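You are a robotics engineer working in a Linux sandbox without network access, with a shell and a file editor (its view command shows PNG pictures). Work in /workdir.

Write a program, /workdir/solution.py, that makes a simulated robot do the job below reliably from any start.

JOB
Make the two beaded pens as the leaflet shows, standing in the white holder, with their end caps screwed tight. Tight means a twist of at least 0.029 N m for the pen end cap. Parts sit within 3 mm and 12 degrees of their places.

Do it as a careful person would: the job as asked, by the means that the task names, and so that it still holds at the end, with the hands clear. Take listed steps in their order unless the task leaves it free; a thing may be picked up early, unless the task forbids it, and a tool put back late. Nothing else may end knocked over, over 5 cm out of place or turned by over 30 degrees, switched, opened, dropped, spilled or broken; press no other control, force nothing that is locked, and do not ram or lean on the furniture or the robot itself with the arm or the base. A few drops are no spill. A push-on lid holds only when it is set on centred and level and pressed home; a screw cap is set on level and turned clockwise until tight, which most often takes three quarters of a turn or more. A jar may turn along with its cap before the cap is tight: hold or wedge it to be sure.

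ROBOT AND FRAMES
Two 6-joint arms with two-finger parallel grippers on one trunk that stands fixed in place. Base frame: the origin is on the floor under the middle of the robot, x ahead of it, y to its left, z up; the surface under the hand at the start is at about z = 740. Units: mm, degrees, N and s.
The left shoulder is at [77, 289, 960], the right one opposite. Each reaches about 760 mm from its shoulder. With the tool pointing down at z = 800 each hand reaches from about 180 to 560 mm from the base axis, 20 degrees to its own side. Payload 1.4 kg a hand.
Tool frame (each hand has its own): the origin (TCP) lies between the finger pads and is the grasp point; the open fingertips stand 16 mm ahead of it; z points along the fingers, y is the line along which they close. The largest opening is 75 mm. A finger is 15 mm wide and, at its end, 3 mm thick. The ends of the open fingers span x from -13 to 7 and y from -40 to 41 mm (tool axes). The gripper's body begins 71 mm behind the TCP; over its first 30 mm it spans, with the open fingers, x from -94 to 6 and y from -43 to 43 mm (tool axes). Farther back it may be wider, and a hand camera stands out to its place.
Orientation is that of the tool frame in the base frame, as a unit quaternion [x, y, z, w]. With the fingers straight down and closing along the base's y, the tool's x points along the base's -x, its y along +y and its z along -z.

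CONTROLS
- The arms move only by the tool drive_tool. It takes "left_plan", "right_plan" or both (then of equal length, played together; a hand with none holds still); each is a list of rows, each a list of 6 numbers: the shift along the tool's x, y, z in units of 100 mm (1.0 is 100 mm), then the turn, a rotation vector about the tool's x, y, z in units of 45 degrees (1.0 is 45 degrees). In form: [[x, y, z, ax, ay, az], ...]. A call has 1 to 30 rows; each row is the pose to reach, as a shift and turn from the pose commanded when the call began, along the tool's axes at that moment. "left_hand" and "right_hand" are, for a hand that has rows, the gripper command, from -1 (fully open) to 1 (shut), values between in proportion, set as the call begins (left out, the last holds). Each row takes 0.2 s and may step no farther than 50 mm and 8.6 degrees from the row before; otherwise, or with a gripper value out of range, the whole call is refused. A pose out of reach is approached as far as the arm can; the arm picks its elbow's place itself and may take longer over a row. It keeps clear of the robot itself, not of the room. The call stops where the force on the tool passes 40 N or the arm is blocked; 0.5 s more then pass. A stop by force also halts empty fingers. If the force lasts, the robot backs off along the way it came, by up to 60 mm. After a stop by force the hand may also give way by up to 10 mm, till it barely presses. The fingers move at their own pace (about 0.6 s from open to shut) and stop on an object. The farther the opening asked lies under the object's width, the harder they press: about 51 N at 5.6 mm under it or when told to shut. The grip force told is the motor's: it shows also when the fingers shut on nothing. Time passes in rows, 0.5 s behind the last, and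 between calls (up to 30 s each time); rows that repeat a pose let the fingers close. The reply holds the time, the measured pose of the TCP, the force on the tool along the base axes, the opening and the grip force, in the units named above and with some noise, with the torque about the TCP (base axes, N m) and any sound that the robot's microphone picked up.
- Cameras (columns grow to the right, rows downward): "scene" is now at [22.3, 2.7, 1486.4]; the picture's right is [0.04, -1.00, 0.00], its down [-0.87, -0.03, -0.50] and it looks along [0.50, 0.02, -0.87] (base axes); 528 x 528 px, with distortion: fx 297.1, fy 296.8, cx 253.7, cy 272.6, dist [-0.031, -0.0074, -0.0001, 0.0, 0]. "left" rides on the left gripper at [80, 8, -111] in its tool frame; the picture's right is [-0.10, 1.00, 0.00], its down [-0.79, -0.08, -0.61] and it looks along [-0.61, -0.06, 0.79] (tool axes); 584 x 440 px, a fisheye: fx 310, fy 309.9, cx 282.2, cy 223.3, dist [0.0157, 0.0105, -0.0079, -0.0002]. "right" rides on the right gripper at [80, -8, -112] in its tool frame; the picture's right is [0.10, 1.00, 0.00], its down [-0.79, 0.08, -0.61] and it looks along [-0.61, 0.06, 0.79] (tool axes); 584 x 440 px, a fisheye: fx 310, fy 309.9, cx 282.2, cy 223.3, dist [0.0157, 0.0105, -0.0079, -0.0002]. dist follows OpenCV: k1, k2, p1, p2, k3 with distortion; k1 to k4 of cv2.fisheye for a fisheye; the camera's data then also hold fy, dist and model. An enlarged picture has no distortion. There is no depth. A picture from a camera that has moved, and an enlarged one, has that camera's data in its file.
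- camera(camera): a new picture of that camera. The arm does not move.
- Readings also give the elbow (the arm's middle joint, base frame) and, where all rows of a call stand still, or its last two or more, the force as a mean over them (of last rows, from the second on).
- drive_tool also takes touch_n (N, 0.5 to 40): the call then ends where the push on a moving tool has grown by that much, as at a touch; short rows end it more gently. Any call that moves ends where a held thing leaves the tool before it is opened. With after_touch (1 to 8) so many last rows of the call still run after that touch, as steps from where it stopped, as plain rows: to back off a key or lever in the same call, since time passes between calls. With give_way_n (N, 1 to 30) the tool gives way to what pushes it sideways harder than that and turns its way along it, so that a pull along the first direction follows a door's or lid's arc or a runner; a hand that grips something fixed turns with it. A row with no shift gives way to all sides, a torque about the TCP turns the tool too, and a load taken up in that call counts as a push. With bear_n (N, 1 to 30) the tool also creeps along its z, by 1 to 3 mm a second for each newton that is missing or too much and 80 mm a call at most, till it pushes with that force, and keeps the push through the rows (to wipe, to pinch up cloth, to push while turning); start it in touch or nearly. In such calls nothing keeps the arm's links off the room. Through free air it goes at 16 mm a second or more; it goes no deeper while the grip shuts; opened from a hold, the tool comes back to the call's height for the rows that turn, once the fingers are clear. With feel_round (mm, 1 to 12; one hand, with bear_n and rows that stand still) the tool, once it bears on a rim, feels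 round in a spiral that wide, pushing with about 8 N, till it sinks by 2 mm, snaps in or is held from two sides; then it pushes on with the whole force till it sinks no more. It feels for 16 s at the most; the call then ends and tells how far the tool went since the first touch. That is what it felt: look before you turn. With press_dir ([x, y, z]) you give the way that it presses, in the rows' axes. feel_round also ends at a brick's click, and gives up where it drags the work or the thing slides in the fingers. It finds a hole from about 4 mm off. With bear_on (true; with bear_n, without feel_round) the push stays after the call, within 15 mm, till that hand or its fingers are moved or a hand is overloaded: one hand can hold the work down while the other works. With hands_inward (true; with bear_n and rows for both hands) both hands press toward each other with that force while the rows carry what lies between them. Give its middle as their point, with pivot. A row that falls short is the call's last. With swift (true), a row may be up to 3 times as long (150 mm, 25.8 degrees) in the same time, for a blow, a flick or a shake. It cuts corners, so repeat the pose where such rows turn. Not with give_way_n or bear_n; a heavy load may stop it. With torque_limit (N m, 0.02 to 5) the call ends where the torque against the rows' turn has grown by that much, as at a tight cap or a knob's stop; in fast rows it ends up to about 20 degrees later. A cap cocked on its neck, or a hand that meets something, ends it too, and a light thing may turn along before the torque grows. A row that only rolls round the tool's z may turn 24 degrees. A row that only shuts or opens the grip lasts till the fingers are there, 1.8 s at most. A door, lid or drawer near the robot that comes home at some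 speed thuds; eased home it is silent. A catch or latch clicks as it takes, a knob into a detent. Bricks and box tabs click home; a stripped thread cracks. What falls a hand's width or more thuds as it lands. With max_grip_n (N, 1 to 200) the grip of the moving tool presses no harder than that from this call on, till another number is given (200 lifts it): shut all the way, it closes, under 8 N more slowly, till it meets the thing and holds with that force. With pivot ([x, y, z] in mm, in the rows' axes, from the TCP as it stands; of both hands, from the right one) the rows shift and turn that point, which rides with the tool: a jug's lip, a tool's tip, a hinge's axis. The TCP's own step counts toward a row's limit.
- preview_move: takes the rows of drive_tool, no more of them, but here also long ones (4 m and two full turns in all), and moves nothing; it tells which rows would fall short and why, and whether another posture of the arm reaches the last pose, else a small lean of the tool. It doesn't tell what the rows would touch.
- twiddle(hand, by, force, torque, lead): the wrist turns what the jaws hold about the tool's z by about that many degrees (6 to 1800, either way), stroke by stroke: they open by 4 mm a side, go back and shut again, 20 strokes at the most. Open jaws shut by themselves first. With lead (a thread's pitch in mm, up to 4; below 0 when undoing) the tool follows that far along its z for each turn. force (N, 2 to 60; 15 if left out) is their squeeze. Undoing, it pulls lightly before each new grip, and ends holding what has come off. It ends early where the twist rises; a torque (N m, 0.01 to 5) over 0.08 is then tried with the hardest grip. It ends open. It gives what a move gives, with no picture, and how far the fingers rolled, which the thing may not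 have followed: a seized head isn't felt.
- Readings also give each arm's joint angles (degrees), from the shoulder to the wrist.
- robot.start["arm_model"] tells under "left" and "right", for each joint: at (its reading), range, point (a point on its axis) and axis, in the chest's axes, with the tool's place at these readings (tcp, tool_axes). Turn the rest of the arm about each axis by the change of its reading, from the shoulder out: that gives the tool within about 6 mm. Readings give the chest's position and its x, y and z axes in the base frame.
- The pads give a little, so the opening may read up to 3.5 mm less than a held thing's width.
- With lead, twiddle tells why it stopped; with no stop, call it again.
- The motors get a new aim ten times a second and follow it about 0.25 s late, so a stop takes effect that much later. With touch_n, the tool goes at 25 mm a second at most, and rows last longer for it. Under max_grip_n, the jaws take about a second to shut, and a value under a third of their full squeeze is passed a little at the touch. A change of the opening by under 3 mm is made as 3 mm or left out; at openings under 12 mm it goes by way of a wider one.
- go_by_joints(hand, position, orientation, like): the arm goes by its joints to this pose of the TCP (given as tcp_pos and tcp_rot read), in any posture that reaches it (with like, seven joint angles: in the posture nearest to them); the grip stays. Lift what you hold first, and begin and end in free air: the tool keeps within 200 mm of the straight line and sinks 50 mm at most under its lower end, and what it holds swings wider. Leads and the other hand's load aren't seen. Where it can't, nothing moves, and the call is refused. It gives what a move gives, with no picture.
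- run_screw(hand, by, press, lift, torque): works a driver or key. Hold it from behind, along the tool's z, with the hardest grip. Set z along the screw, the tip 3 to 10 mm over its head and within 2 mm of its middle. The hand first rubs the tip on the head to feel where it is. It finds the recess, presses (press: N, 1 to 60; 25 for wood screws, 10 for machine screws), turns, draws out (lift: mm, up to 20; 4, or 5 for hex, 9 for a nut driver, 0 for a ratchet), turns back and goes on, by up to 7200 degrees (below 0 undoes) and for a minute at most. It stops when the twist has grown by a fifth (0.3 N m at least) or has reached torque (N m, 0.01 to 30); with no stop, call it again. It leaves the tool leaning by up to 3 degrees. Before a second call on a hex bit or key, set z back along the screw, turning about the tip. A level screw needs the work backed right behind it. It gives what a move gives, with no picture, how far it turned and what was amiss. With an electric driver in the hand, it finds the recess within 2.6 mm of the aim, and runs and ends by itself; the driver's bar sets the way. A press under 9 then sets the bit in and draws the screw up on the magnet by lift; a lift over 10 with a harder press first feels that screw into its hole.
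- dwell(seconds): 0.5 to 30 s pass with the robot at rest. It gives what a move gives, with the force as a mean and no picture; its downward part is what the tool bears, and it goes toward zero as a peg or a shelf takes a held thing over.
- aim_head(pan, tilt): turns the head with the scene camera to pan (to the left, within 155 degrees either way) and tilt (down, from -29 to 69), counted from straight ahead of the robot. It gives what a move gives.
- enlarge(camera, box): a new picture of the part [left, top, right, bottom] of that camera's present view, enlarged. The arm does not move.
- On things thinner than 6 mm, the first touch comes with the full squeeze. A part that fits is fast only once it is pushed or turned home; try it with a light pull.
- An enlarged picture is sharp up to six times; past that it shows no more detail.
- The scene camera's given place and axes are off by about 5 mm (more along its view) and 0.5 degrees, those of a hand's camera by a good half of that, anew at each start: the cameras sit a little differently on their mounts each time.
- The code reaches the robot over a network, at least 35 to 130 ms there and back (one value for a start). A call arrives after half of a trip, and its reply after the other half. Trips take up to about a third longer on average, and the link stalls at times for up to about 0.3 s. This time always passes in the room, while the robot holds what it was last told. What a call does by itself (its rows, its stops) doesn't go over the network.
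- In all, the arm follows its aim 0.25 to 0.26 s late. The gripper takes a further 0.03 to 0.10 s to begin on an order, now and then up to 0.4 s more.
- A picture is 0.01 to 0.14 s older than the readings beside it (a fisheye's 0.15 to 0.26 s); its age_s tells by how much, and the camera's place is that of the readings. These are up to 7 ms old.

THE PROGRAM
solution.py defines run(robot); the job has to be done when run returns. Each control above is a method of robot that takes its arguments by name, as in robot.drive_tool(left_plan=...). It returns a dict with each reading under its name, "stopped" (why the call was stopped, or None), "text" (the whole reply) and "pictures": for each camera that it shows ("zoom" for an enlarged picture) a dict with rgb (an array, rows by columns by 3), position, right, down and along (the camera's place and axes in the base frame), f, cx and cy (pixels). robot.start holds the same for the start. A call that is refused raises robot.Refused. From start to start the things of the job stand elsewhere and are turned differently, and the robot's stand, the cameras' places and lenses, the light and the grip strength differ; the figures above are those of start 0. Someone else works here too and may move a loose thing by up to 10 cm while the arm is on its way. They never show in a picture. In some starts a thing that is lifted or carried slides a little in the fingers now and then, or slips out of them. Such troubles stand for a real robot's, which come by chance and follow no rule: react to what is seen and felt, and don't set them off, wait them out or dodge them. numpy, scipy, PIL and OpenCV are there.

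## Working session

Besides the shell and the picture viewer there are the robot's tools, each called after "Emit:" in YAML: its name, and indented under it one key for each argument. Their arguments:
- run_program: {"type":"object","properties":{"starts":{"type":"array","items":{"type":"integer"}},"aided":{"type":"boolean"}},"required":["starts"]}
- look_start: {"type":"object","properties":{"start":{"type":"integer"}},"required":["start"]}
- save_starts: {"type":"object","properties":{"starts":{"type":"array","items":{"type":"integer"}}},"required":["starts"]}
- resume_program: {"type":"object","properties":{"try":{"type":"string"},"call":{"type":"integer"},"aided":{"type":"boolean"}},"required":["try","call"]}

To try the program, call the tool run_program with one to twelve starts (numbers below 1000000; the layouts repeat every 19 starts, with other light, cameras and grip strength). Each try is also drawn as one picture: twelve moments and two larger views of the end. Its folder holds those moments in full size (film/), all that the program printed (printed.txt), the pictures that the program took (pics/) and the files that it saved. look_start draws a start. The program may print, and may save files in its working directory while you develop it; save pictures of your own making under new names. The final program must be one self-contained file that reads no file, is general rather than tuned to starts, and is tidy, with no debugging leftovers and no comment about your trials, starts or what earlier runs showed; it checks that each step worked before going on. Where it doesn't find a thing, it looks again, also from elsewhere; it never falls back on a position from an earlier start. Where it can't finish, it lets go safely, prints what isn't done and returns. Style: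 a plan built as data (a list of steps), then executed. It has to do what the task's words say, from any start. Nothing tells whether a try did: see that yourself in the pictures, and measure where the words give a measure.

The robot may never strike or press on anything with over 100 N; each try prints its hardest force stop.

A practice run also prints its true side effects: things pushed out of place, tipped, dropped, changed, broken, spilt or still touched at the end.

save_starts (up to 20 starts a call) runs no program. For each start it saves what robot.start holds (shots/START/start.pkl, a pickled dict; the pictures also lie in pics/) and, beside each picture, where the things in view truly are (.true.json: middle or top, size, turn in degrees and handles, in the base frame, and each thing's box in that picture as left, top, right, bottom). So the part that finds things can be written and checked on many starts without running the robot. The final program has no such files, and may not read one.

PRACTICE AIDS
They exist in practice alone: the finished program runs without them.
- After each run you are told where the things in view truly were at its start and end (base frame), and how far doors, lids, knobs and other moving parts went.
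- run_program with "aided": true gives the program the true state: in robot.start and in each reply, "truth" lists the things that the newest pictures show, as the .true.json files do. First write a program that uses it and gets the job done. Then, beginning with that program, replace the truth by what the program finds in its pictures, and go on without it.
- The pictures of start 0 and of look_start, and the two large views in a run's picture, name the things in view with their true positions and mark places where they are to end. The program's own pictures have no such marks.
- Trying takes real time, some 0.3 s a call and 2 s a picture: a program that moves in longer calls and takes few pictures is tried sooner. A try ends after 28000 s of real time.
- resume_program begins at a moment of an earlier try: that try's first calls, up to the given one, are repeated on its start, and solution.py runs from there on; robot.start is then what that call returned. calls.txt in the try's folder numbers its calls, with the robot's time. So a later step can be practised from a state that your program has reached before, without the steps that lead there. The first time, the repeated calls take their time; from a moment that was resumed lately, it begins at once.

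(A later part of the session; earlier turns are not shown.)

```bash
cd /workdir && cat src/p4_belief.py src/p5_motion.py
```

```text
# ---------------------------------------------------------------- where everything is

SHOULDERS = {"left": np.array([60.0, 300.0]), "right": np.array([60.0, -300.0])}
OTHER = {"left": "right", "right": "left"}
JOINTS = [0, 1, 3, 4, 5, 6]  # the entries of the joint readings that belong to real joints
PLAY = np.array([1.2, 1.2, 1.2, 0.6, 0.6, 0.6])  # of a tool's pose, beyond its joints' zero errors
ON_TABLE = (6, 6, 0.02, 0.02, 0.02, 2)
ON_PIN = (0.25, 0.25, 0.1, 0.5, 0.5, 2)
ON_REST = (0.2, 0.5, 1.5, 0.4, 0.2, 0.01)
IN_HOLE = (0.2, 0.2, 0.3, 0.8, 0.8, 0.01)
NUDGE = (0.9, 0.9, 0.9, 0.3, 0.3, 0.3)
FOUND = 0.42  # the share of its outline by which a thing counts as seen


def joint_angles(hand, pose):
    """The six joint angles for a tool pose, or None where it is out of reach."""
    side = 1 if hand == "left" else -1
    wrist = carry(pose, (-44, 0, -166.3))
    reach = wrist[:2] - SHOULDERS[hand]
    m = turn(z=-heading(reach)) @ pose[:3, :3] @ stance(0, 0).T
    pitch, lean, roll = np.arctan2(m[0, 2], m[2, 2]), np.arcsin(-m[1, 2]), np.arctan2(m[1, 0], m[1, 1])
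    out, up = np.hypot(*reach) + 74 * np.sin(pitch) - 20, wrist[2] + 74 * np.cos(pitch) - 960
    upper, fore = 264.0, np.hypot(245, 60)
    cosine = (out ** 2 + up ** 2 - upper ** 2 - fore ** 2) / (2 * upper * fore)
    if abs(cosine) > 1:
        return None
    bend = np.arccos(cosine)
    shoulder = np.arctan2(out, up) - np.arctan2(fore * np.sin(bend), upper + fore * cosine)
    elbow = bend + np.arctan2(60, 245)
    angles = np.degrees([shoulder, elbow, np.pi + pitch - shoulder - elbow, np.pi / 2 + side * lean, side * roll])
    return np.r_[-side * heading(reach), angles]


@dataclass
class Thing:
    parent: str | None
    seat: np.ndarray  # its pose in its parent's axes, before correction
    solids: list


class World:
    """A Kalman filter over the poses of things and cameras and over the arms' errors."""

    def __init__(self, start):
        self.state, self.cov, self.slots = np.zeros(0), np.zeros((0, 0)), {}
        self.things, self.read_pose, self.axes, self.opening = {}, {}, {}, {}
        self.arm_model = start["arm_model"]
        self.chest = np.array(start["chest position"])
        self.rng = np.random.default_rng(0)
        self.setbacks = []  # tool poses in which the step at hand has gone wrong
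        for hand in SHOULDERS:
            self.reset(hand + " joints", (1.2, 1.0, 1.0, 2.0, 2.2, 5.0), (0, -0.8, 1.0, 0, 0, 0))
            self.reset(hand, PLAY)
        self.take_readings(start)
        for camera in ("scene", "left", "right"):
            pose = View(camera, start["pictures"][camera]).read_pose
            if camera == "scene":
                self.put("scene camera", None, pose, (4, 4, 7, 0.45, 0.45, 0.45), [])
            else:
                mount = inverse(self.read_pose[camera]) @ pose
                self.put(camera + " camera", camera, mount, (2.5, 2.5, 4, 0.3, 0.3, 0.3), [])

    def reset(self, key, sigma, mean=0.0):
        if key not in self.slots:
            self.slots[key] = len(self.state) + np.arange(6)
            self.state, self.cov = np.r_[self.state, np.zeros(6)], np.pad(self.cov, (0, 6))
        self.loosen(key, sigma, keep=0)
        self.state[self.slots[key]] = mean

    def loosen(self, key, sigma, keep=1.0):
        """Admit that this pose may have changed by about sigma."""
        slot = self.slots[key]
        self.state[slot] *= keep
        self.cov[slot] *= keep
        self.cov[:, slot] *= keep
        self.cov[slot, slot] += np.square(sigma)

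    def put(self, name, parent, seat, sigma, solids=None):
        self.things[name] = Thing(parent, seat, self.things[name].solids if solids is None else solids)
        self.reset(name, sigma)

    def lose(self, name, point):
        """Until it is found again, a thing is kept out of the way, on the floor under the point where it was."""
        self.put(name, None, frame(point * [1, 1, 0]), np.zeros(6))

    def lost(self, name):
        return self.point(name)[2] < TABLE / 2

    def pinch(self, name, hand, height, faces=0):
        """The fingers have shut on a thing at this height, which centres it and sets it square to the pads."""
        held = inverse(self.pose(hand)) @ self.pose(name)
        middle, axis = carry(held, height * UP) * [1, 0, 1], unit(held[:3, 2] * [1, 0, 1])
        square = np.c_[np.cross([0, 1, 0], axis), [0, 1, 0], axis]
        rot = max((square @ turn(z=spin) for spin in range(0, 360, 90 if faces == 2 else 360)),
                  key=lambda option: option[:, 1] @ held[:3, 1])
        self.put(name, hand, frame(middle - height * axis, rot), np.zeros(6))
        self.shake(name, 0.7, 2)
        self.loosen(name, (0, 0.35, 0, 0.7, 0, 0.7))

    def shake(self, name, shift, angle):
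        """Admit that a held thing may have slid and turned between the pads."""
        slot, tool = self.slots[name], inverse(self.pose(name)) @ self.pose(self.things[name].parent)
        x, y, z = tool[:3, :3].T
        ways = np.array([np.r_[shift * x, 0, 0, 0], np.r_[shift * z, 0, 0, 0],
                         angle * np.r_[np.radians(np.cross(carry(tool, GRASP), y)), y]])
        self.cov[np.ix_(slot, slot)] += ways.T @ ways

    def doubt(self, name):
        """Admit that a thing is not quite where it was believed to be."""
        if self.things[name].parent in SHOULDERS:
            self.shake(name, 3, 7)
        elif name in FURNITURE:
            self.loosen(name, (2, 2, 0, 0, 0, 1))
        elif self.things[name].parent == "holder":
            self.loosen(name, (0.3, 0.3, 0.3, 1, 1, 0))
        else:
            self.loosen(name, (2, 2, 2, 1, 1, 1))

    def take_readings(self, reply):
        for hand in SHOULDERS:
            rot = Rotation.from_quat(reply[hand + "_tcp_rot"]).as_matrix()
            self.take_pose(hand, frame(reply[hand + "_tcp_pos"], rot))
            self.opening[hand] = reply[hand + "_gripper_width"]
            self.axes[hand] = self.joint_axes(hand, np.take(reply[hand + "_joint angles"], JOINTS))

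    def take_pose(self, hand, pose):
        if hand in self.read_pose:
            step = untwist(inverse(self.read_pose[hand]) @ pose)
            keep = np.exp(-np.linalg.norm(step[:3]) / 80 - np.linalg.norm(step[3:]) / 30)
            self.loosen(hand, PLAY * np.sqrt(1 - keep ** 2), keep)
        self.read_pose[hand] = pose

    def joint_axes(self, hand, angles):
        """A point and the direction of each joint's axis at these readings."""
        model, link, axes = self.arm_model[hand], np.eye(4), []
        for k, angle in zip(JOINTS, angles):
            point, axis = self.chest + model["point"][k], unit(np.array(model["axis"][k]))
            axes.append((carry(link, point), link[:3, :3] @ axis))
            link = link @ swivel(point, axis * (angle - model["at"][k]))
        return axes

    def actual(self, hand, read_pose, axes, state):
        """Where the tool truly is at a reading, with the joints' axes as they lie then."""
        pose = read_pose @ twist(state[self.slots[hand]])
        for (point, axis), error in list(zip(axes, state[self.slots[hand + " joints"]]))[::-1]:
            pose = swivel(point, axis * error) @ pose
        return pose

    def reading_for(self, hand, target):
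        """What the arm will read when its tool is truly at the target."""
        pose = target @ inverse(self.pose(hand)) @ self.read_pose[hand]
        for _ in range(3):
            angles = joint_angles(hand, pose)
            if angles is not None:
                pose = target @ inverse(self.actual(hand, pose, self.joint_axes(hand, angles), self.state)) @ pose
        return pose

    def pose(self, name, state=None):
        state = self.state if state is None else state
        if name in SHOULDERS:
            return self.actual(name, self.read_pose[name], self.axes[name], state)
        thing = self.things[name]
        pose = self.pose(thing.parent, state) @ thing.seat if thing.parent else thing.seat
        return pose @ twist(state[self.slots[name]])

    def point(self, name, local=(0, 0, 0)):
        return carry(self.pose(name), local)

    def borne(self, name):
        """The things that a hand holds or a pen bears."""
        return [other for other, thing in self.things.items() if thing.parent == name and thing.solids]

    def lineage(self, name):
        if name in SHOULDERS:
            return [name, name + " joints"]
        return [name] + self.lineage(self.things[name].parent) if name else []

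    def relation(self, camera, name, state):
        """A thing's pose in a camera's axes, and how that changes with the state."""
        def relative(values):
            return inverse(self.pose(camera, values)) @ self.pose(name, values)

        pose, gain = relative(state), np.zeros((6, len(state)))
        back = inverse(pose)
        for key in set(self.lineage(camera)) ^ set(self.lineage(name)):
            for k in self.slots[key]:
                nudged = state.copy()
                nudged[k] += 0.01
                change = back @ relative(nudged)
                gain[:, k] = np.r_[change[:3, 3], np.degrees([change[2, 1], change[0, 2], change[1, 0]])] / 0.01
        return pose, gain

    def solids(self, name):
        return fingers(self.opening[name], "black") if name in SHOULDERS else self.things[name].solids

    def bodies(self, names, base):
        """The solids of these things, in the axes of another or of the room."""
        back = inverse(self.pose(base)) if base else np.eye(4)
        return [solid.placed(place) for name in names for place in [back @ self.pose(name)]
                for solid in self.solids(name)]

    def fit(self, view, name, least=FOUND):
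        """Find a thing in a view near where it is expected, and learn from it. Tells if it is there.

        Furniture is fitted together with all that it bears, and so is a pen that isn't found by itself.
        """
        camera, everything = view.camera + " camera", [*self.things, *SHOULDERS]
        whole = [other for other in self.things if name in self.lineage(other)]
        pose, gain = self.relation(camera, name, self.state)
        wide = 1.5 * gain @ self.cov @ gain.T + np.diag(np.square(NUDGE))

        def match(names, painted=True):
            screens = self.bodies([other for other in everything if other not in names], camera)
            return register(view, pose, wide, self.bodies(names, name), screens, self.rng, painted)

        delta, info, found = match(whole if name in FURNITURE else [name])
        if found < least and name in PENS_AT_REST and len(whole) > 1:
            delta, info, found = match(whole)
        if found < 0.7 and name in PARTS:  # shade may hide a paint
            plain = match([name], painted=False)
            if plain[2] > max(0.7, found + 0.15):
                delta, info, found = plain
        if found < least:
            return False
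        evidence = (pose @ twist(delta), info, np.linalg.solve(wide, delta))
        state, cov, surprise = self.weigh(camera, name, *evidence)
        if surprise > 25:
            for key in set(self.lineage(camera)) ^ set(self.lineage(name)):
                if key in SHOULDERS or key == name:
                    self.loosen(key, NUDGE)
            state, cov, _ = self.weigh(camera, name, *evidence)
        self.state, self.cov = state, cov
        return True

    def weigh(self, camera, name, seen, info, pull):
        """The state and covariance after seeing a thing at a pose, and how unlikely that was."""
        state = self.state
        for _ in range(3):
            pose, gain = self.relation(camera, name, state)
            spread = self.cov @ gain.T
            cov = gain @ spread
            miss = untwist(inverse(seen) @ pose) + gain @ (self.state - state)
            step = np.linalg.solve(np.eye(6) + info @ cov, pull - info @ miss)
            state = self.state + spread @ step
        miss = miss + cov @ step
        left = self.cov - spread @ np.linalg.solve(np.eye(6) + info @ cov, info) @ spread.T
        return state, (left + left.T) / 2, step @ cov @ step + miss @ info @ miss

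    def seat(self, name):
        """Enter a pen as lying on the rest, or a part as standing on its pin."""
        self.put(name, *SEATS[name], ON_PIN if name in PARTS else ON_REST, SHAPES[name])


# ---------------------------------------------------------------- moving the arms

JOINT_RANGE = np.array([(-148, 173), (-88, 118), (30, 175), (-88, 88), (2, 178), (-118, 118)])
EMPTY = 0.4  # an opening under which the fingers hold nothing
TRUNK = block((-200, 170), (-420, 420), (600, 885))
HAND_BALLS = np.array(  # x, y, z, radius in the tool's axes: body, motor, wrist, camera and strut
    [(x, y, -86, 17) for x in (-79, -55, -31, -7) for y in (-30, 0, 30)]
    + [(-44, 0, -122, 36), (-44, 0, -166, 44), (87, 0, -120, 15), (64, 0, -122, 9), (42, 0, -124, 9),
       (18, 0, -126, 9)] + [(x, y, -71, 0) for x in (-94, 8) for y in range(-43, 44, 17)])
FINGER_POINTS = np.array([(x, y, z) for z in np.r_[16:-15:-5, -22:-72:-7]
                          for x0, x1, thick in [[np.interp(-z, -np.array(FINGER)[:, 0], np.array(FINGER)[:, k])
                                                 for k in (1, 2, 3)]]
                          for x in np.linspace(x0, x1, 4) for y in (0, thick)])


class Trouble(Exception):
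    """A step did not work out."""


def joint_margin(world, hand, poses):
    """How far the joints stay from their ends at these tool poses."""
    angles = [joint_angles(hand, pose) for pose in poses]
    if any(some is None for some in angles):
        return -90
    readings = angles - world.state[world.slots[hand + " joints"]]
    return min((readings - JOINT_RANGE[:, 0]).min(), (JOINT_RANGE[:, 1] - readings).min())


def parked(hand):
    yaw = 8 if hand == "left" else -8
    return frame((*SHOULDERS[hand] + turn(z=yaw)[:2, 0] * 300, 1070), stance(yaw, 40))


def shifted(pose, by):
    return frame(pose[:3, 3] + by, pose[:3, :3])


def through(stops, step, turn_step, eased=False):
    """Poses on the straight ways from stop to stop; eased ways start and end slowly."""
    poses = []
    for start, end in zip(stops, stops[1:]):
        rotation, way = untwist(inverse(start) @ end)[3:], end[:3, 3] - start[:3, 3]
        count = int(max(np.linalg.norm(way) / step, np.linalg.norm(rotation) / turn_step) * (1 + 0.6 * eased)) + 1
        shares = np.arange(1, count + 1) / count
        poses += [frame(start[:3, 3] + way * k, start[:3, :3] @ turn(*rotation * k))
                  for k in (np.sin(shares * np.pi / 2) ** 2 if eased else shares)]
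    return poses


def arm_balls(world, hand, pose, opening):
    """Balls (x, y, z, radius) that stand for the hand, the forearm and the wrist with its motor's housing."""
    pad = FINGER_POINTS + [0, opening / 2, 0]
    balls = np.r_[HAND_BALLS, np.pad(np.r_[pad, pad * [1, -1, 1]], ((0, 0), (0, 1)))]
    balls[:, :3] = carry(pose, balls[:, :3])
    angles = joint_angles(hand, pose)
    if angles is None:
        return balls
    (elbow, _), (wrist, _), (hub, axis) = world.joint_axes(hand, angles)[2:5]
    housing = hub + 25 * axis * np.sign(axis @ (hub - wrist))
    return np.r_[balls, np.c_[np.linspace(elbow, wrist, 6), np.full(6, 46)], [[*housing, 40]]]


class Room:
    """What one arm has to keep clear of, as things stand now."""

    def __init__(self, world, hand, ignore=(), other=None):
        """other: the other hand's pose and opening, if they are to be different; if ignored, it is parked."""
        self.world, self.hand, mate = world, hand, OTHER[hand]
        pose, opening = other or ((parked(mate), 75) if mate in ignore else (world.pose(mate), world.opening[mate]))
        self.other = arm_balls(world, mate, pose, opening)
        self.other = self.other[self.other[:, 3] > 0]
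        self.mate = [solid.placed(pose) for solid in fingers(round(opening))]
        self.load, self.bodies = np.zeros((0, 3)), [TRUNK]
        for name, thing in world.things.items():
            if name in ignore or not thing.solids:
                continue
            if hand in world.lineage(name):
                place = inverse(world.pose(hand)) @ world.pose(name)
                for points in (carry(place, solid.points) for solid in thing.solids):
                    self.load = np.r_[self.load, points[::1 + len(points) // 12], np.linspace(points[0], points[-1], 7)]
            else:
                self.bodies += [solid.placed(place) for place in [world.pose(name)] for solid in thing.solids]

    def clearance(self, poses, opening, enough=30.0):
        """The least gap at these tool poses. Bulky parts count as nearer than they are."""
        balls = np.vstack([np.r_[arm_balls(self.world, self.hand, pose, opening),
                                 np.pad(carry(pose, self.load), ((0, 0), (0, 1)))] for pose in poses])
        centres, radii = balls[:, :3], balls[:, 3] + 5 * (balls[:, 3] > 0)
        gap = min(enough, (centres[:, 2] - radii).min() - TABLE,
                  (cdist(centres, self.other[:, :3]) - radii[:, None] - 1.2 * self.other[:, 3]).min())
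        for solid in self.bodies + self.mate:
            near = np.linalg.norm(centres - solid.middle, axis=1) - radii < solid.radius + gap
            if near.any():
                gap = min(gap, (solid.distance(centres[near]) - radii[near]).min())
        return gap


class Rig:
    """The robot's controls, in terms of true poses."""

    def __init__(self, robot):
        self.robot, self.world, self.reply = robot, World(robot.start), robot.start
        self.lenses = {camera: View(camera, picture) for camera, picture in robot.start["pictures"].items()}
        self.aim = dict(self.world.read_pose)  # the poses last commanded, as the arms would read them

    def play(self, hand, poses, **options):
        """Drive through poses, given as the arm reads them. Tells if it got through without a stop."""
        world = self.world
        for first in range(0, len(poses), 24):
            back, batch = inverse(self.aim[hand]), poses[first:first + 24]
            rows = [untwist(back @ pose) / np.repeat([100, 45], 3) for pose in batch]
            self.reply = self.robot.drive_tool(**{hand + "_plan": np.array(rows).tolist()}, **options)
            world.take_readings(self.reply)
            lag = np.linalg.norm(batch[-1][:3, 3] - world.read_pose[hand][:3, 3])
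            if self.reply["stopped"] or "out of reach" in self.reply["text"] and lag > 10:
                self.aim[hand] = world.read_pose[hand]
                return False
            self.aim[hand] = batch[-1]
        return True

    def drive(self, hand, poses, **options):
        """Play poses that have to be reached, with what the hand holds."""
        through_it = self.play(hand, poses, **options)
        for name in self.world.borne(hand):
            if self.world.opening[hand] < EMPTY:
                raise Trouble("the %s slipped out" % name)
        if not through_it:
            raise Trouble("the %s arm was stopped" % hand)
        if np.linalg.norm(self.aim[hand][:3, 3] - self.world.read_pose[hand][:3, 3]) > 18:
            raise Trouble("the %s arm is held up" % hand)

    def move(self, hand, *targets, step=45, turn_step=7):
        """Go straight from target to target and come to rest."""
        stops = [self.aim[hand]] + [self.world.reading_for(hand, target) for target in targets]
        self.drive(hand, through(stops, step, turn_step, eased=True) + stops[-1:])

    def nudge(self, hand, by, step=3):
        """Shift the command slowly."""
        end = shifted(self.aim[hand], by)
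        self.drive(hand, through([self.aim[hand], end], step, 7) + [end])

    def creep(self, hand, point, goal, axes, within, step=12, tries=5):
        """Bring a point that rides with the hand to the goal, within bounds along the axes. Tells if it got there.

        The joints stick and every move scatters, so only what is clearly off is corrected.
        """
        local = carry(inverse(self.world.pose(hand)), point)
        for count in range(tries + 1):
            miss = (goal - self.world.point(hand, local)) @ axes
            if count == tries or (np.abs(miss) < within).all():
                return (np.abs(miss) < within).all()
            self.nudge(hand, axes @ np.clip(miss * (2 * np.abs(miss) > within), -step, step))

    def grip(self, hand, opening, force=200):
        """Set the fingers; tells the opening at which they came to rest."""
        self.play(hand, [self.aim[hand]] * (3 if opening == 0 else 1), max_grip_n=force,
                  **{hand + "_hand": 1 - 2 * opening / 75})
        return self.world.opening[hand]

    def travel(self, hand, target, ignore=()):
        """Go to the target by the shortest of some ways that keeps clear of everything."""
        start, room, opening = self.world.pose(hand), Room(self.world, hand, ignore), self.world.opening[hand]
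        wanted = min(20, 0.8 * room.clearance([start, target], opening))
        margin = min(2, joint_margin(self.world, hand, [start, target]) - 0.5)

        def aloft(pose, height, back):
            inward = unit(np.r_[SHOULDERS[hand] - pose[:2, 3], 0])
            return shifted(pose, max(0, height - pose[2, 3]) * UP + back * inward)

        def length(stops):
            return sum(np.linalg.norm(b[:3, 3] - a[:3, 3]) + 10 for a, b in zip(stops, stops[1:]))

        ways = [[start, target]] + [[start, aloft(start, height, leave), *detour, aloft(target, height, come), target]
                                    for detour in ([], [parked(hand)]) for height in (810, 850, 890, 930, 970, 1020)
                                    for leave in (0, 60, 130) for come in (0, 60, 130)]
        best = (-np.inf, None)
        for stops in sorted(ways, key=length):
            poses = through(stops, 14, 5)
            if joint_margin(self.world, hand, poses) > margin:
                gap = room.clearance(poses, opening)
                midway = [pose for pose in poses if min(np.linalg.norm(pose[:3, 3] - end[:3, 3])
                                                        for end in (start, target)) > 50]
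                spare = min(gap - wanted, room.clearance(midway, opening) - 18 if midway else 0)
                if spare > best[0] and gap > min(2, wanted - 6):
                    best = (spare, stops)
                if spare >= 0:
                    break
        if best[1] is None:
            raise Trouble("no free way for the %s arm" % hand)
        self.move(hand, *best[1][1:])
        lag = untwist(inverse(self.aim[hand]) @ self.world.read_pose[hand])
        self.aim[hand] = self.aim[hand] @ twist(lag * (0.3 if np.linalg.norm(lag) < 8 else 1))  # allow for sag

    def picture(self, camera, points=None, margin=10.0):
        """A new picture; with points, one enlarged to show them with a margin in mm."""
        world = self.world
        if points is None:
            view = View(camera, self.robot.camera(camera=camera)["pictures"][camera])
        else:
            whole = self.lenses[camera]
            local = carry(inverse(world.pose(camera + " camera")), points)
            px = whole.pixels(local)
            half = np.ptp(px, axis=0).max() / 2 + margin * whole.focal[0] / np.linalg.norm(local, axis=1).min()
            half = np.clip(half, 45, 200)
            middle = np.clip((px.min(0) + px.max(0)) / 2, half, whole.size - half)
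            box = [int(edge) for edge in np.r_[middle - half, middle + half]]
            view = View(camera, self.robot.enlarge(camera=camera, box=box)["pictures"]["zoom"])
        if camera in SHOULDERS:
            world.take_pose(camera, view.read_pose @ inverse(world.things[camera + " camera"].seat))
        else:
            world.things["scene camera"].seat = view.read_pose
        return view
```

```bash
cd /workdir && cat src/p1_geometry.py src/p2_models.py src/p6_postures.py
```

```text
import contextlib
import copy
import functools
import itertools
from dataclasses import dataclass

import cv2
import numpy as np
from scipy.ndimage import gaussian_filter1d
from scipy.spatial import ConvexHull
from scipy.spatial.distance import cdist
from scipy.spatial.transform import Rotation

# ---------------------------------------------------------------- geometry (mm, degrees)

UP = np.array([0.0, 0.0, 1.0])


def turn(x=0.0, y=0.0, z=0.0):
    """The rotation matrix of a rotation vector."""
    return cv2.Rodrigues(np.radians(np.array([x, y, z], float)))[0]


def frame(pos=(0, 0, 0), rot=None):
    pose = np.eye(4)
    pose[:3, 3] = pos
    if rot is not None:
        pose[:3, :3] = rot
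    return pose


def inverse(pose):
    return frame(-pose[:3, 3] @ pose[:3, :3], pose[:3, :3].T)


def twist(six):
    """A pose from a shift and a rotation vector."""
    return frame(six[:3], turn(*six[3:]))


def untwist(pose):
    return np.r_[pose[:3, 3], Rotation.from_matrix(pose[:3, :3]).as_rotvec(degrees=True)]


def swivel(point, rotation):
    """The motion that turns by a rotation vector about a point."""
    rot = turn(*rotation)
    return frame(point - rot @ point, rot)


def carry(pose, points):
    return np.asarray(points, float) @ pose[:3, :3].T + pose[:3, 3]


def unit(v):
    return v / (np.linalg.norm(v, axis=-1, keepdims=True) + 1e-12)


def heading(v):
    return np.degrees(np.arctan2(v[1], v[0]))


def wrap(angle, period=360):
    return (angle + period / 2) % period - period / 2


def aligning(a, b):
    """The smallest rotation that takes direction a to direction b."""
    axis = np.cross(unit(a), unit(b))
    return turn(*unit(axis) * np.degrees(np.arctan2(np.linalg.norm(axis), unit(a) @ unit(b))))


def stance(yaw, tilt):
    """A tool orientation: fingers down, then leaning by tilt toward the heading yaw."""
    return turn(z=yaw) @ turn(y=-tilt) @ np.diag([-1.0, 1.0, -1.0])


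class Solid:
    """A convex body, with the paint by which it shows in a picture."""

    def __init__(self, points, paint=None):
        points = np.asarray(points, float)
        hull = ConvexHull(points)
        self.points = points[hull.vertices]
        self.planes = np.unique(hull.equations.round(5), axis=0)
        self.middle = (points.min(0) + points.max(0)) / 2
        self.radius = np.linalg.norm(points - self.middle, axis=1).max()
        self.paint = paint

    def placed(self, pose):
        """The same body in other axes."""
        other = copy.copy(self)
        other.points, other.middle = carry(pose, self.points), carry(pose, self.middle)
        other.planes = self.planes @ inverse(pose)
        return other

    def distance(self, points):
        """How far the points lie outside it, at least."""
        return (points @ self.planes[:, :3].T + self.planes[:, 3]).max(1)

    def rim(self, eye, step):
        """Points on the outline as seen from the eye, and the outward directions there."""
        ahead = -self.planes[np.argmax(self.planes @ np.r_[eye, 1]), :3]
        side = unit(np.cross(ahead, [0.31, 0.57, 0.76]))
        rays = self.points - eye
        flat = rays @ np.c_[side, np.cross(ahead, side)] / (rays @ ahead)[:, None]
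        ring = self.points[cv2.convexHull(np.float32(flat * 1000), returnPoints=False)[:, 0]]
        edges = np.roll(ring, -1, axis=0) - ring
        normals = unit(np.cross(ring - eye, edges))
        normals *= np.sign(((ring - self.points.mean(0)) * normals).sum(1))[:, None]
        ends = np.cumsum(np.linalg.norm(edges, axis=1))
        along = np.arange(step / 2, ends[-1], step)
        k = np.searchsorted(ends, along)
        return ring[k] + edges[k] - unit(edges[k]) * (ends[k] - along)[:, None], normals[k]

    def covers(self, eye, points, margin=0.0, behind=False):
        """Which points it hides from the eye; with behind, also those in front of it."""
        hit = np.zeros(len(points), bool)
        rays = points - eye
        near = np.linalg.norm(np.cross(unit(rays), self.middle - eye), axis=1) < self.radius + margin
        gap = self.planes @ np.r_[eye, 1] - margin
        rate = rays[near] @ self.planes[:, :3].T
        cut = -gap / np.where(rate == 0, 1e-12, rate)
        enter = np.where(rate < 0, cut, 0).max(1)
        leave = np.where(rate >= 0, cut, 9.0 if behind else 1.0).min(1)
        hit[near] = enter < np.minimum(leave, 9.0 if behind else 1.0)
        return hit


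def block(xs, ys, zs, paint=None):
    return Solid(list(itertools.product(xs, ys, zs)), paint)


def lathe(profile, paint=None, sides=24, spin=0.0, at=(0, 0)):
    """A body of revolution about z from (radius, height) pairs."""
    angles = np.radians(spin + np.arange(sides) * 360 / sides)
    return Solid([(at[0] + r * np.cos(a), at[1] + r * np.sin(a), z)
                  for r, z in profile for a in angles], paint)


# ---------------------------------------------------------------- what the things look like

TABLE = 740.0
PINS = [(x, y) for y in (-30, 30) for x in (-55, 0, 55)]
SEAT = 22.0         # a part's foot over the table, on its pin
HOLDER_TOP = 40.0
HOLES = (40.0, -40.0)
HOLE_FLOOR = 6.0
BARREL_TOP = 80.0   # along a pen, from its tip
ROD_TOP = 152.0
BARREL_WIDTH, ROD_WIDTH = 12.0, 2.1
CAP_SEAT = 147.0    # a cap's foot when it rests on the thread


def slab(x, y, height, paint):
    """A block of which only the top face is looked for."""
    return [block((-x, x), (-y, y), (height - 0.05, height), paint), block((-x, x), (-y, y), (0, height - 0.1))]


def round_bead(paint):
    return [lathe([(np.sqrt(7.5 ** 2 - z * z), 7 + z) for z in 7 * np.sin(np.linspace(-1.4, 1.4, 13))], paint)]


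def faceted_bead(paint, sides):
    return [lathe([(4.5, 0), (8.2, 4.1), (8.2, 9.9), (4.5, 14)], paint, sides, spin=90 + 180 / sides)]


def five_armed_bead(paint, arm, spin, height):
    """A flat, bevelled bead on a tube; arm holds the corners of one arm, pointing up from the middle."""
    corners = np.array([(x * k, y, z * k) for x, z in arm
                        for y, k in ((-4.8, 0.72), (-1.9, 1), (1.9, 1), (4.8, 0.72))])
    arms = [Solid(corners @ turn(y=spin + 72 * k).T + [0, 0, height], paint) for k in range(5)]
    return arms + [lathe([(3.45, 0), (3.45, 24)], "metal")]


STAR_ARM = [(0, -1), (3.6, 4.95), (0, 12.2), (-3.6, 4.95)]
PETAL = [(4.85 * np.cos(a), 7.15 + 4.85 * np.sin(a)) for a in np.arange(12) * np.pi / 6] + [(0, -1)]
CAP = [lathe([(5.6, 0), (6, 0.5), (6, 8), (5.2, 10.8), (3.2, 12.8), (0.5, 13.5)], "metal")]


@dataclass
class Part:
    solids: list
    height: float
    width: float        # between the pads
    hold: float         # the height at which it is held
    faces: int = 0      # flat faces round it, which the pads have to meet; one of them looks along its y
    spin: float = 0.0   # its turn on the board

    def across(self, grasp):
        """Its width between the pads of a tool at this pose in its axes."""
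        return 22.5 if self.faces == 2 and abs(grasp[0, 1]) > 0.7 else self.width


PARTS = {
    "white round": Part(round_bead("metal"), 14, 15, 7),
    "pink round": Part(round_bead("pink"), 14, 15, 7),
    "purple round": Part(round_bead("purple"), 14, 15, 7),
    "green round": Part(round_bead("green"), 14, 15, 7),
    "beige faceted": Part(faceted_bead("metal", 6), 14, 15.5, 7, 6),
    "orange faceted": Part(faceted_bead("orange", 8), 14, 15.5, 7, 8, 22.5),
    "blue star": Part(five_armed_bead("blue", STAR_ARM, 0, 11.3), 24, 8, 11, 2),
    "yellow flower": Part(five_armed_bead("yellow", PETAL, -90, 12), 24, 8, 11, 2),
    "left cap": Part(CAP, 13.5, 12, 6.5),
    "right cap": Part(CAP, 13.5, 12, 6.5),
    "spare heart": Part([block((-11, 11), (-4, 4), (0, 24))], 24, 8, 12),
    "spare cube": Part([block((-6, 6), (-6, 6), (0, 12))], 12, 12, 6),
}
BOARDS = {  # what stands on each pin
    "left board": ["green round", "left cap", "yellow flower", "spare cube", "white round", "orange faceted"],
    "right board": ["blue star", "spare heart", "beige faceted", "pink round", "right cap", "purple round"],
}
FURNITURE = [*BOARDS, "rest", "holder"]
BOARD = slab(80, 55, 15, "wood") + [lathe([(4, 15), (4, SEAT)], at=pin, sides=8) for pin in PINS]
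REST = slab(75, 40, 6, "wood") + [block((x - 3, x + 3), (-36, 36), (6, 18)) for x in (-55, 0)]
PENS_AT_REST = {name: frame((-73, y, 24), turn(y=90)) for name, y in (("pink pen", -22), ("teal pen", 22))}
HOLDER = slab(75, 35, HOLDER_TOP, "white") + [lathe([(9, HOLDER_TOP + 0.1), (9, HOLDER_TOP + 0.15)], "dark",
                                                    at=(x, 0)) for x in HOLES]


def pen(paint):
    return [lathe([(0.9, 0), (3.3, 4), (5.9, 12)], "metal"), lathe([(6, 12), (6, 76)], paint),
            lathe([(6, 76), (6, 79.4), (5.4, BARREL_TOP)], "metal"),
            lathe([(1.05, BARREL_TOP), (1.05, ROD_TOP - 7)], "metal", sides=12),
            lathe([(1.05, ROD_TOP - 7.5), (1.05, ROD_TOP - 1.1), (0.3, ROD_TOP)], "metal", sides=12)]


SHAPES = {**dict.fromkeys(BOARDS, BOARD), "rest": REST, "holder": HOLDER,
          **{name: pen(name.split()[0]) for name in PENS_AT_REST},
          **{name: part.solids for name, part in PARTS.items()}}
SEATS = {  # on what each pen and part is at first, and its pose there
    **{name: (board, frame((*pin, SEAT), turn(z=PARTS[name].spin)))
       for board, names in BOARDS.items() for name, pin in zip(names, PINS)},
    **{name: ("rest", pose) for name, pose in PENS_AT_REST.items()},
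}

GRASP = np.array([1.5, 0.0, 11.0])  # where a thing sits between the pads, in the tool's axes
FINGER = [(16, -4.8, 5.8, 1.9), (15, -5.6, 6.6, 2.3), (4, -16.2, 7.2, 3.8), (-12.3, -26, 8, 5.9),
          (-40, -54, 8, 17.3), (-57, -92, 8, 25), (-71, -94, 8, 30)]  # z, x from, x to, thickness


@functools.lru_cache(maxsize=64)
def fingers(opening, paint=None):
    """Both fingers and the gripper's body, in the tool's axes."""
    solids = [block((-94, 8), (-43, 43), (-101, -71))]
    for side in (-1, 1):
        rings = np.array([[(x, side * (opening / 2 + y), z) for x in (x0, x1) for y in (0, thick)]
                          for z, x0, x1, thick in FINGER])
        solids += [Solid(np.vstack(rings[:4]), paint), Solid(np.vstack([rings[3] + 0.5 * UP, rings[4]]), paint),
                   Solid(np.vstack([rings[4] + 0.5 * UP, *rings[5:]]))]
    return solids


# ---------------------------------------------------------------- choosing postures

BARREL_HOLD = 57.0  # where the barrel is held against turning, from the pen's tip
CAP_HOLD = 154.5    # where the cap is taken on its thread
STROKE_OPENING = 24.0
MEETING = np.array([340.0, 0.0, 990.0])  # a place in free air that both hands reach
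ACROSS = {"left": -12, "right": 12}  # a turn of the hand that shows its load to the other one


def tool_at(point, rot):
    return frame(point - rot @ GRASP, rot)


def backed(pose, by):
    """The tool pose drawn back along its fingers."""
    return pose @ frame((0, 0, -by))


def bearing(hand, point):
    return heading(point[:2] - SHOULDERS[hand])


def nearer_hand(point):
    return min(SHOULDERS, key=lambda hand: np.linalg.norm(point[:2] - SHOULDERS[hand]))


def at_meeting(hand, tilt):
    return tool_at(MEETING, stance(bearing(hand, MEETING), tilt))


def grip_on(world, name):
    """The height at which a pen is held, and the tool's tilt at which it hangs upright."""
    tool = inverse(world.pose(name)) @ world.pose(world.things[name].parent)
    return carry(tool, GRASP)[2], np.degrees(np.arctan2(-tool[2, 0], -tool[2, 2]))


def strain(world, hand, *poses):
    """A cost for coming near the joints' limits, or near a pose in which the step at hand has gone wrong."""
    margin = joint_margin(world, hand, poses)
    apart = [untwist(inverse(setback) @ poses[0]) / np.repeat([80, 15], 3) for setback in world.setbacks]
    return np.inf if margin < 0 else max(0, 18 - margin) ** 2 / 8 + 12 * sum(np.exp(-gap @ gap) for gap in apart)


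def hidden(world, hand, tool, bodies, points, margin):
    """The share of the points that these bodies hide from the hand's camera at a tool pose."""
    eye = carry(tool, world.things[hand + " camera"].seat[:3, 3])
    return np.any([solid.covers(eye, np.array(points), margin) for solid in bodies], axis=0).mean()


def crowding(gap, wanted):
    """A cost for coming nearer to something than wanted."""
    return 100 * max(0, 1 - gap / wanted) ** 2 + 1000 * (gap < 0)


def cheapest(options, further_cost, what=None):
    """From (cost, option) pairs, the one that costs least with its further cost; what, if named, must be had."""
    best = (900, None)
    for cost, option in sorted(options, key=lambda pair: pair[0]):
        if cost >= best[0]:
            break
        best = min(best, (cost + further_cost(option), option), key=lambda pair: pair[0])
    if what and best[1] is None:
        raise Trouble("no posture for " + what)
    return best


def vantage(world, hand, points, distance, slope, way=None, worker=None, subject=()):
    """A tool pose from which the hand's camera sees the points well.

    It looks down by about slope; way holds the headings it should rather look along; worker is the
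    other hand's pose and opening at that time; subject names things that don't count as in the way.
    """
    middle, room = np.mean(points, axis=0), Room(world, hand, other=worker)
    mount = world.things[hand + " camera"].seat[:3, 3]
    screens = Room(world, hand, ignore=[n for n in world.things if n in subject or OTHER[hand] in world.lineage(n)])
    options = []
    for aside, tilt, scale, above in itertools.product(range(-90, 91, 10), range(0, 81, 10), (1, 1.2, 1.5, 1.9),
                                                       (17, 27)):
        yaw = bearing(hand, middle) + aside
        rot = stance(yaw, tilt)
        eye = middle - distance * scale * rot @ turn(y=-above) @ UP
        pose = frame(eye - rot @ mount, rot)
        off = np.abs(wrap(yaw - np.array(way))).min() if way else aside / 3
        cost = (off / 9) ** 2 + ((90 - tilt - above - slope) / 9) ** 2 + 25 * (scale - 1) + (above > 20)
        if cost < 80:
            options.append((cost + strain(world, hand, pose), pose))

    def further_cost(pose):
        sight = np.linspace(carry(pose, mount), middle, 20)
        return (crowding(room.clearance([pose], 75), 25) + 150 * hidden(world, hand, pose, screens.bodies, points, 6)
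                + crowding((cdist(sight, room.other[:, :3]) - room.other[:, 3]).min(), 20))

    return cheapest(options, further_cost, "a look")[1]


def pen_grasp(world, name, hole):
    """How to take a lying pen by its rod: the hand, the place, the tool's pose in the pen's axes and its
    orientation over the hole."""
    pose, options = world.pose(name), []
    axis, depth = pose[:3, 2], 4 if world.things[name].parent else 0
    slope = aligning(axis * [1, 1, 0], axis)
    rooms = {hand: Room(world, hand, ignore=[name, OTHER[hand]]) for hand in SHOULDERS}
    for hand, hold, back in itertools.product(SHOULDERS, (120, 102, 91, 136), (0, 10, 20, 30)):
        def at_rod(point, rot):
            return backed(tool_at(point + hold * UP, rot), -depth)

        def fitness(tools):
            cost = strain(world, hand, *tools)
            return cost if cost > 60 else cost + crowding(rooms[hand].clearance(tools, 22) + 2, 10)

        grasps = {lean: at_rod(0, pose[:3, :3].T @ turn(*axis * lean) @ slope @ stance(heading(axis), -back))
                  for lean in range(-42, 43, 7)}
        cost, grasp = cheapest([((lean / 12) ** 2, grasp) for lean, grasp in grasps.items()],
                               lambda grasp: fitness([pose @ grasp, backed(pose @ grasp, 40)]))
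        more, put = cheapest([((aside / 12) ** 2, stance(bearing(hand, hole) + aside, 90 - back))
                              for aside in range(-30, 31, 10)],
                             lambda rot: fitness([at_rod(hole + height * UP, rot) for height in (20, -25)]))
        options.append((cost + more + ((back - 20) / 5) ** 2 + (hold - 116) ** 2 / 50, (hand, hold, grasp, put)))
    return cheapest(options, lambda option: 0, "the " + name)[1]


def relay_grasp(world, hand, name, hold):
    """The tool pose in which a hand takes over a pen from the other one, at this height on it."""
    room, lean = Room(world, hand, ignore=[name]), aligning(UP, world.pose(name)[:3, 2])
    tools = [(tilt - 70, tool_at(world.point(name, hold * UP), lean @ stance(yaw, tilt)))
             for yaw in range(0, 360, 10) for tilt in (70, 80)]
    return cheapest([(cost + strain(world, hand, tool, backed(tool, 45)), tool) for cost, tool in tools],
                    lambda tool: crowding(room.clearance([tool, backed(tool, 45)], 30), 30), "taking over the " + name)[1]


def part_grasp(world, name, top):
    """How to take a part: the hand, the tool's pose in the part's axes, and its orientation over the rod's top."""
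    part, pose = PARTS[name], world.pose(name)
    point, loose = carry(pose, part.hold * UP), world.things[name].parent not in BOARDS
    lying = pose[2, 2] < 0.9
    yaws = np.arange(0, 360, 90 if lying and part.faces == 2 else 360 / part.faces if part.faces and not lying else 10)
    rooms = {hand: Room(world, hand, ignore=[name, OTHER[hand]]) for hand in SHOULDERS}
    screens = Room(world, "left", ignore=[name] + [n for n in world.things if world.point(n)[2] > point[2] + 10]).bodies

    def taking(hand, tilt):
        def further_cost(grasp):
            tool = pose @ grasp
            gap = rooms[hand].clearance([tool, backed(tool, 30)], part.across(grasp) + 12)
            return (crowding(gap + 2 * loose, 4 + 2 * loose)
                    + 20 * hidden(world, hand, tool, screens, point + np.outer((-5, 5), UP), 3))

        options = []
        for yaw in yaws:
            grasp = backed(tool_at(part.hold * UP, stance(yaw, tilt)), 1.5 * loose)
            tool = pose @ grasp
            options.append(((wrap(heading(tool[:, 1]) - 90 - bearing(hand, point)) / 30) ** 2
                            + strain(world, hand, tool, shifted(tool, 25 * UP)), grasp))
        return cheapest(options, further_cost)

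    def putting(hand, tilt):
        def further_cost(tool):
            others = [solid for solid in rooms[hand].bodies if np.linalg.norm((solid.middle - top)[:2]) > 20]
            return (crowding(rooms[hand].clearance([shifted(tool, 10 * UP), backed(tool, 50)], part.width + 12), 9)
                    + 30 * hidden(world, hand, tool, others, top + np.outer((-30, -15, 0, 15), UP), 3))

        tools = {aside: tool_at(top + part.hold * UP, stance(bearing(hand, top) + aside, tilt))
                 for aside in range(-40, 41, 10)}
        return cheapest([(((aside - ACROSS[hand]) / 20) ** 2
                          + strain(world, hand, shifted(tool, 20 * UP), shifted(tool, -20 * UP)), tool)
                         for aside, tool in tools.items()], further_cost)

    hand, tilt = cheapest([(((tilt - 33) / 7) ** 2 + 40 * (hand != nearer_hand(point)), (hand, tilt))
                           for hand in SHOULDERS for tilt in [*range(24, 58, 3), 63, 70, 77, 84]],
                          lambda option: taking(*option)[0] + putting(*option)[0], "the " + name)[1]
    return hand, taking(hand, tilt)[1], putting(hand, tilt)[1][:3, :3]


def screwing_postures(world, name, cap_name):
    """Which hand holds the pen's barrel and how; the other's tilt, and its first and last heading in a stroke."""
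    barrel, cap = world.point(name, BARREL_HOLD * UP), world.point(name, CAP_HOLD * UP)
    stack = [other for other in world.things if name in world.lineage(other)]
    neighbour = world.bodies([other for other in world.things if "holder" in world.lineage(other) and other not in stack], None)
    asides, options = np.arange(-80, 81, 10), []
    for holder in SHOULDERS:
        room = Room(world, holder, ignore={OTHER[holder], *stack} - {cap_name})
        for aside, tilt in itertools.product(range(-80, 81, 5), range(64, 73, 2)):
            tool = tool_at(barrel, stance(bearing(holder, barrel) + aside, tilt))
            cost = (aside / 40) ** 2 + strain(world, holder, tool)
            if cost < 60:
                options.append((cost + crowding(room.clearance([tool, backed(tool, 40)], 26), 7), (holder, tool)))

    def strokes(option):
        turner = OTHER[option[0]]
        room = Room(world, turner, ignore=stack, other=(option[1], 12))
        yaws, choices = bearing(turner, cap) + asides, []
        for tilt in range(26, 67, 8):
            tools = [tool_at(cap, stance(yaw, tilt)) for yaw in yaws]
            costs = [strain(world, turner, tool) for tool in tools]
            costs = [cost if cost > 60 else cost + 2 * crowding(room.clearance([tool], STROKE_OPENING), 14)
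                     for cost, tool in zip(costs, tools)]
            blind = [60 * hidden(world, turner, tool, neighbour, cap - np.outer((0, 15), UP), 10) for tool in tools]
            choices += [(max(costs[k:k + n + 1]) + blind[k + n] + (8 - n) ** 2 + ((tilt - 34) / 10) ** 2
                         + (asides[k] + 5 * n) ** 2 / 900, (tilt, yaws[k + n], yaws[k]))
                        for n in range(3, 9) for k in range(len(yaws) - n)]
        return min(choices)

    holder, tool = cheapest(options, lambda option: strokes(option)[0], "screwing the cap of the " + name)[1]
    return holder, tool[:3, :3], *strokes((holder, tool))[1]
```

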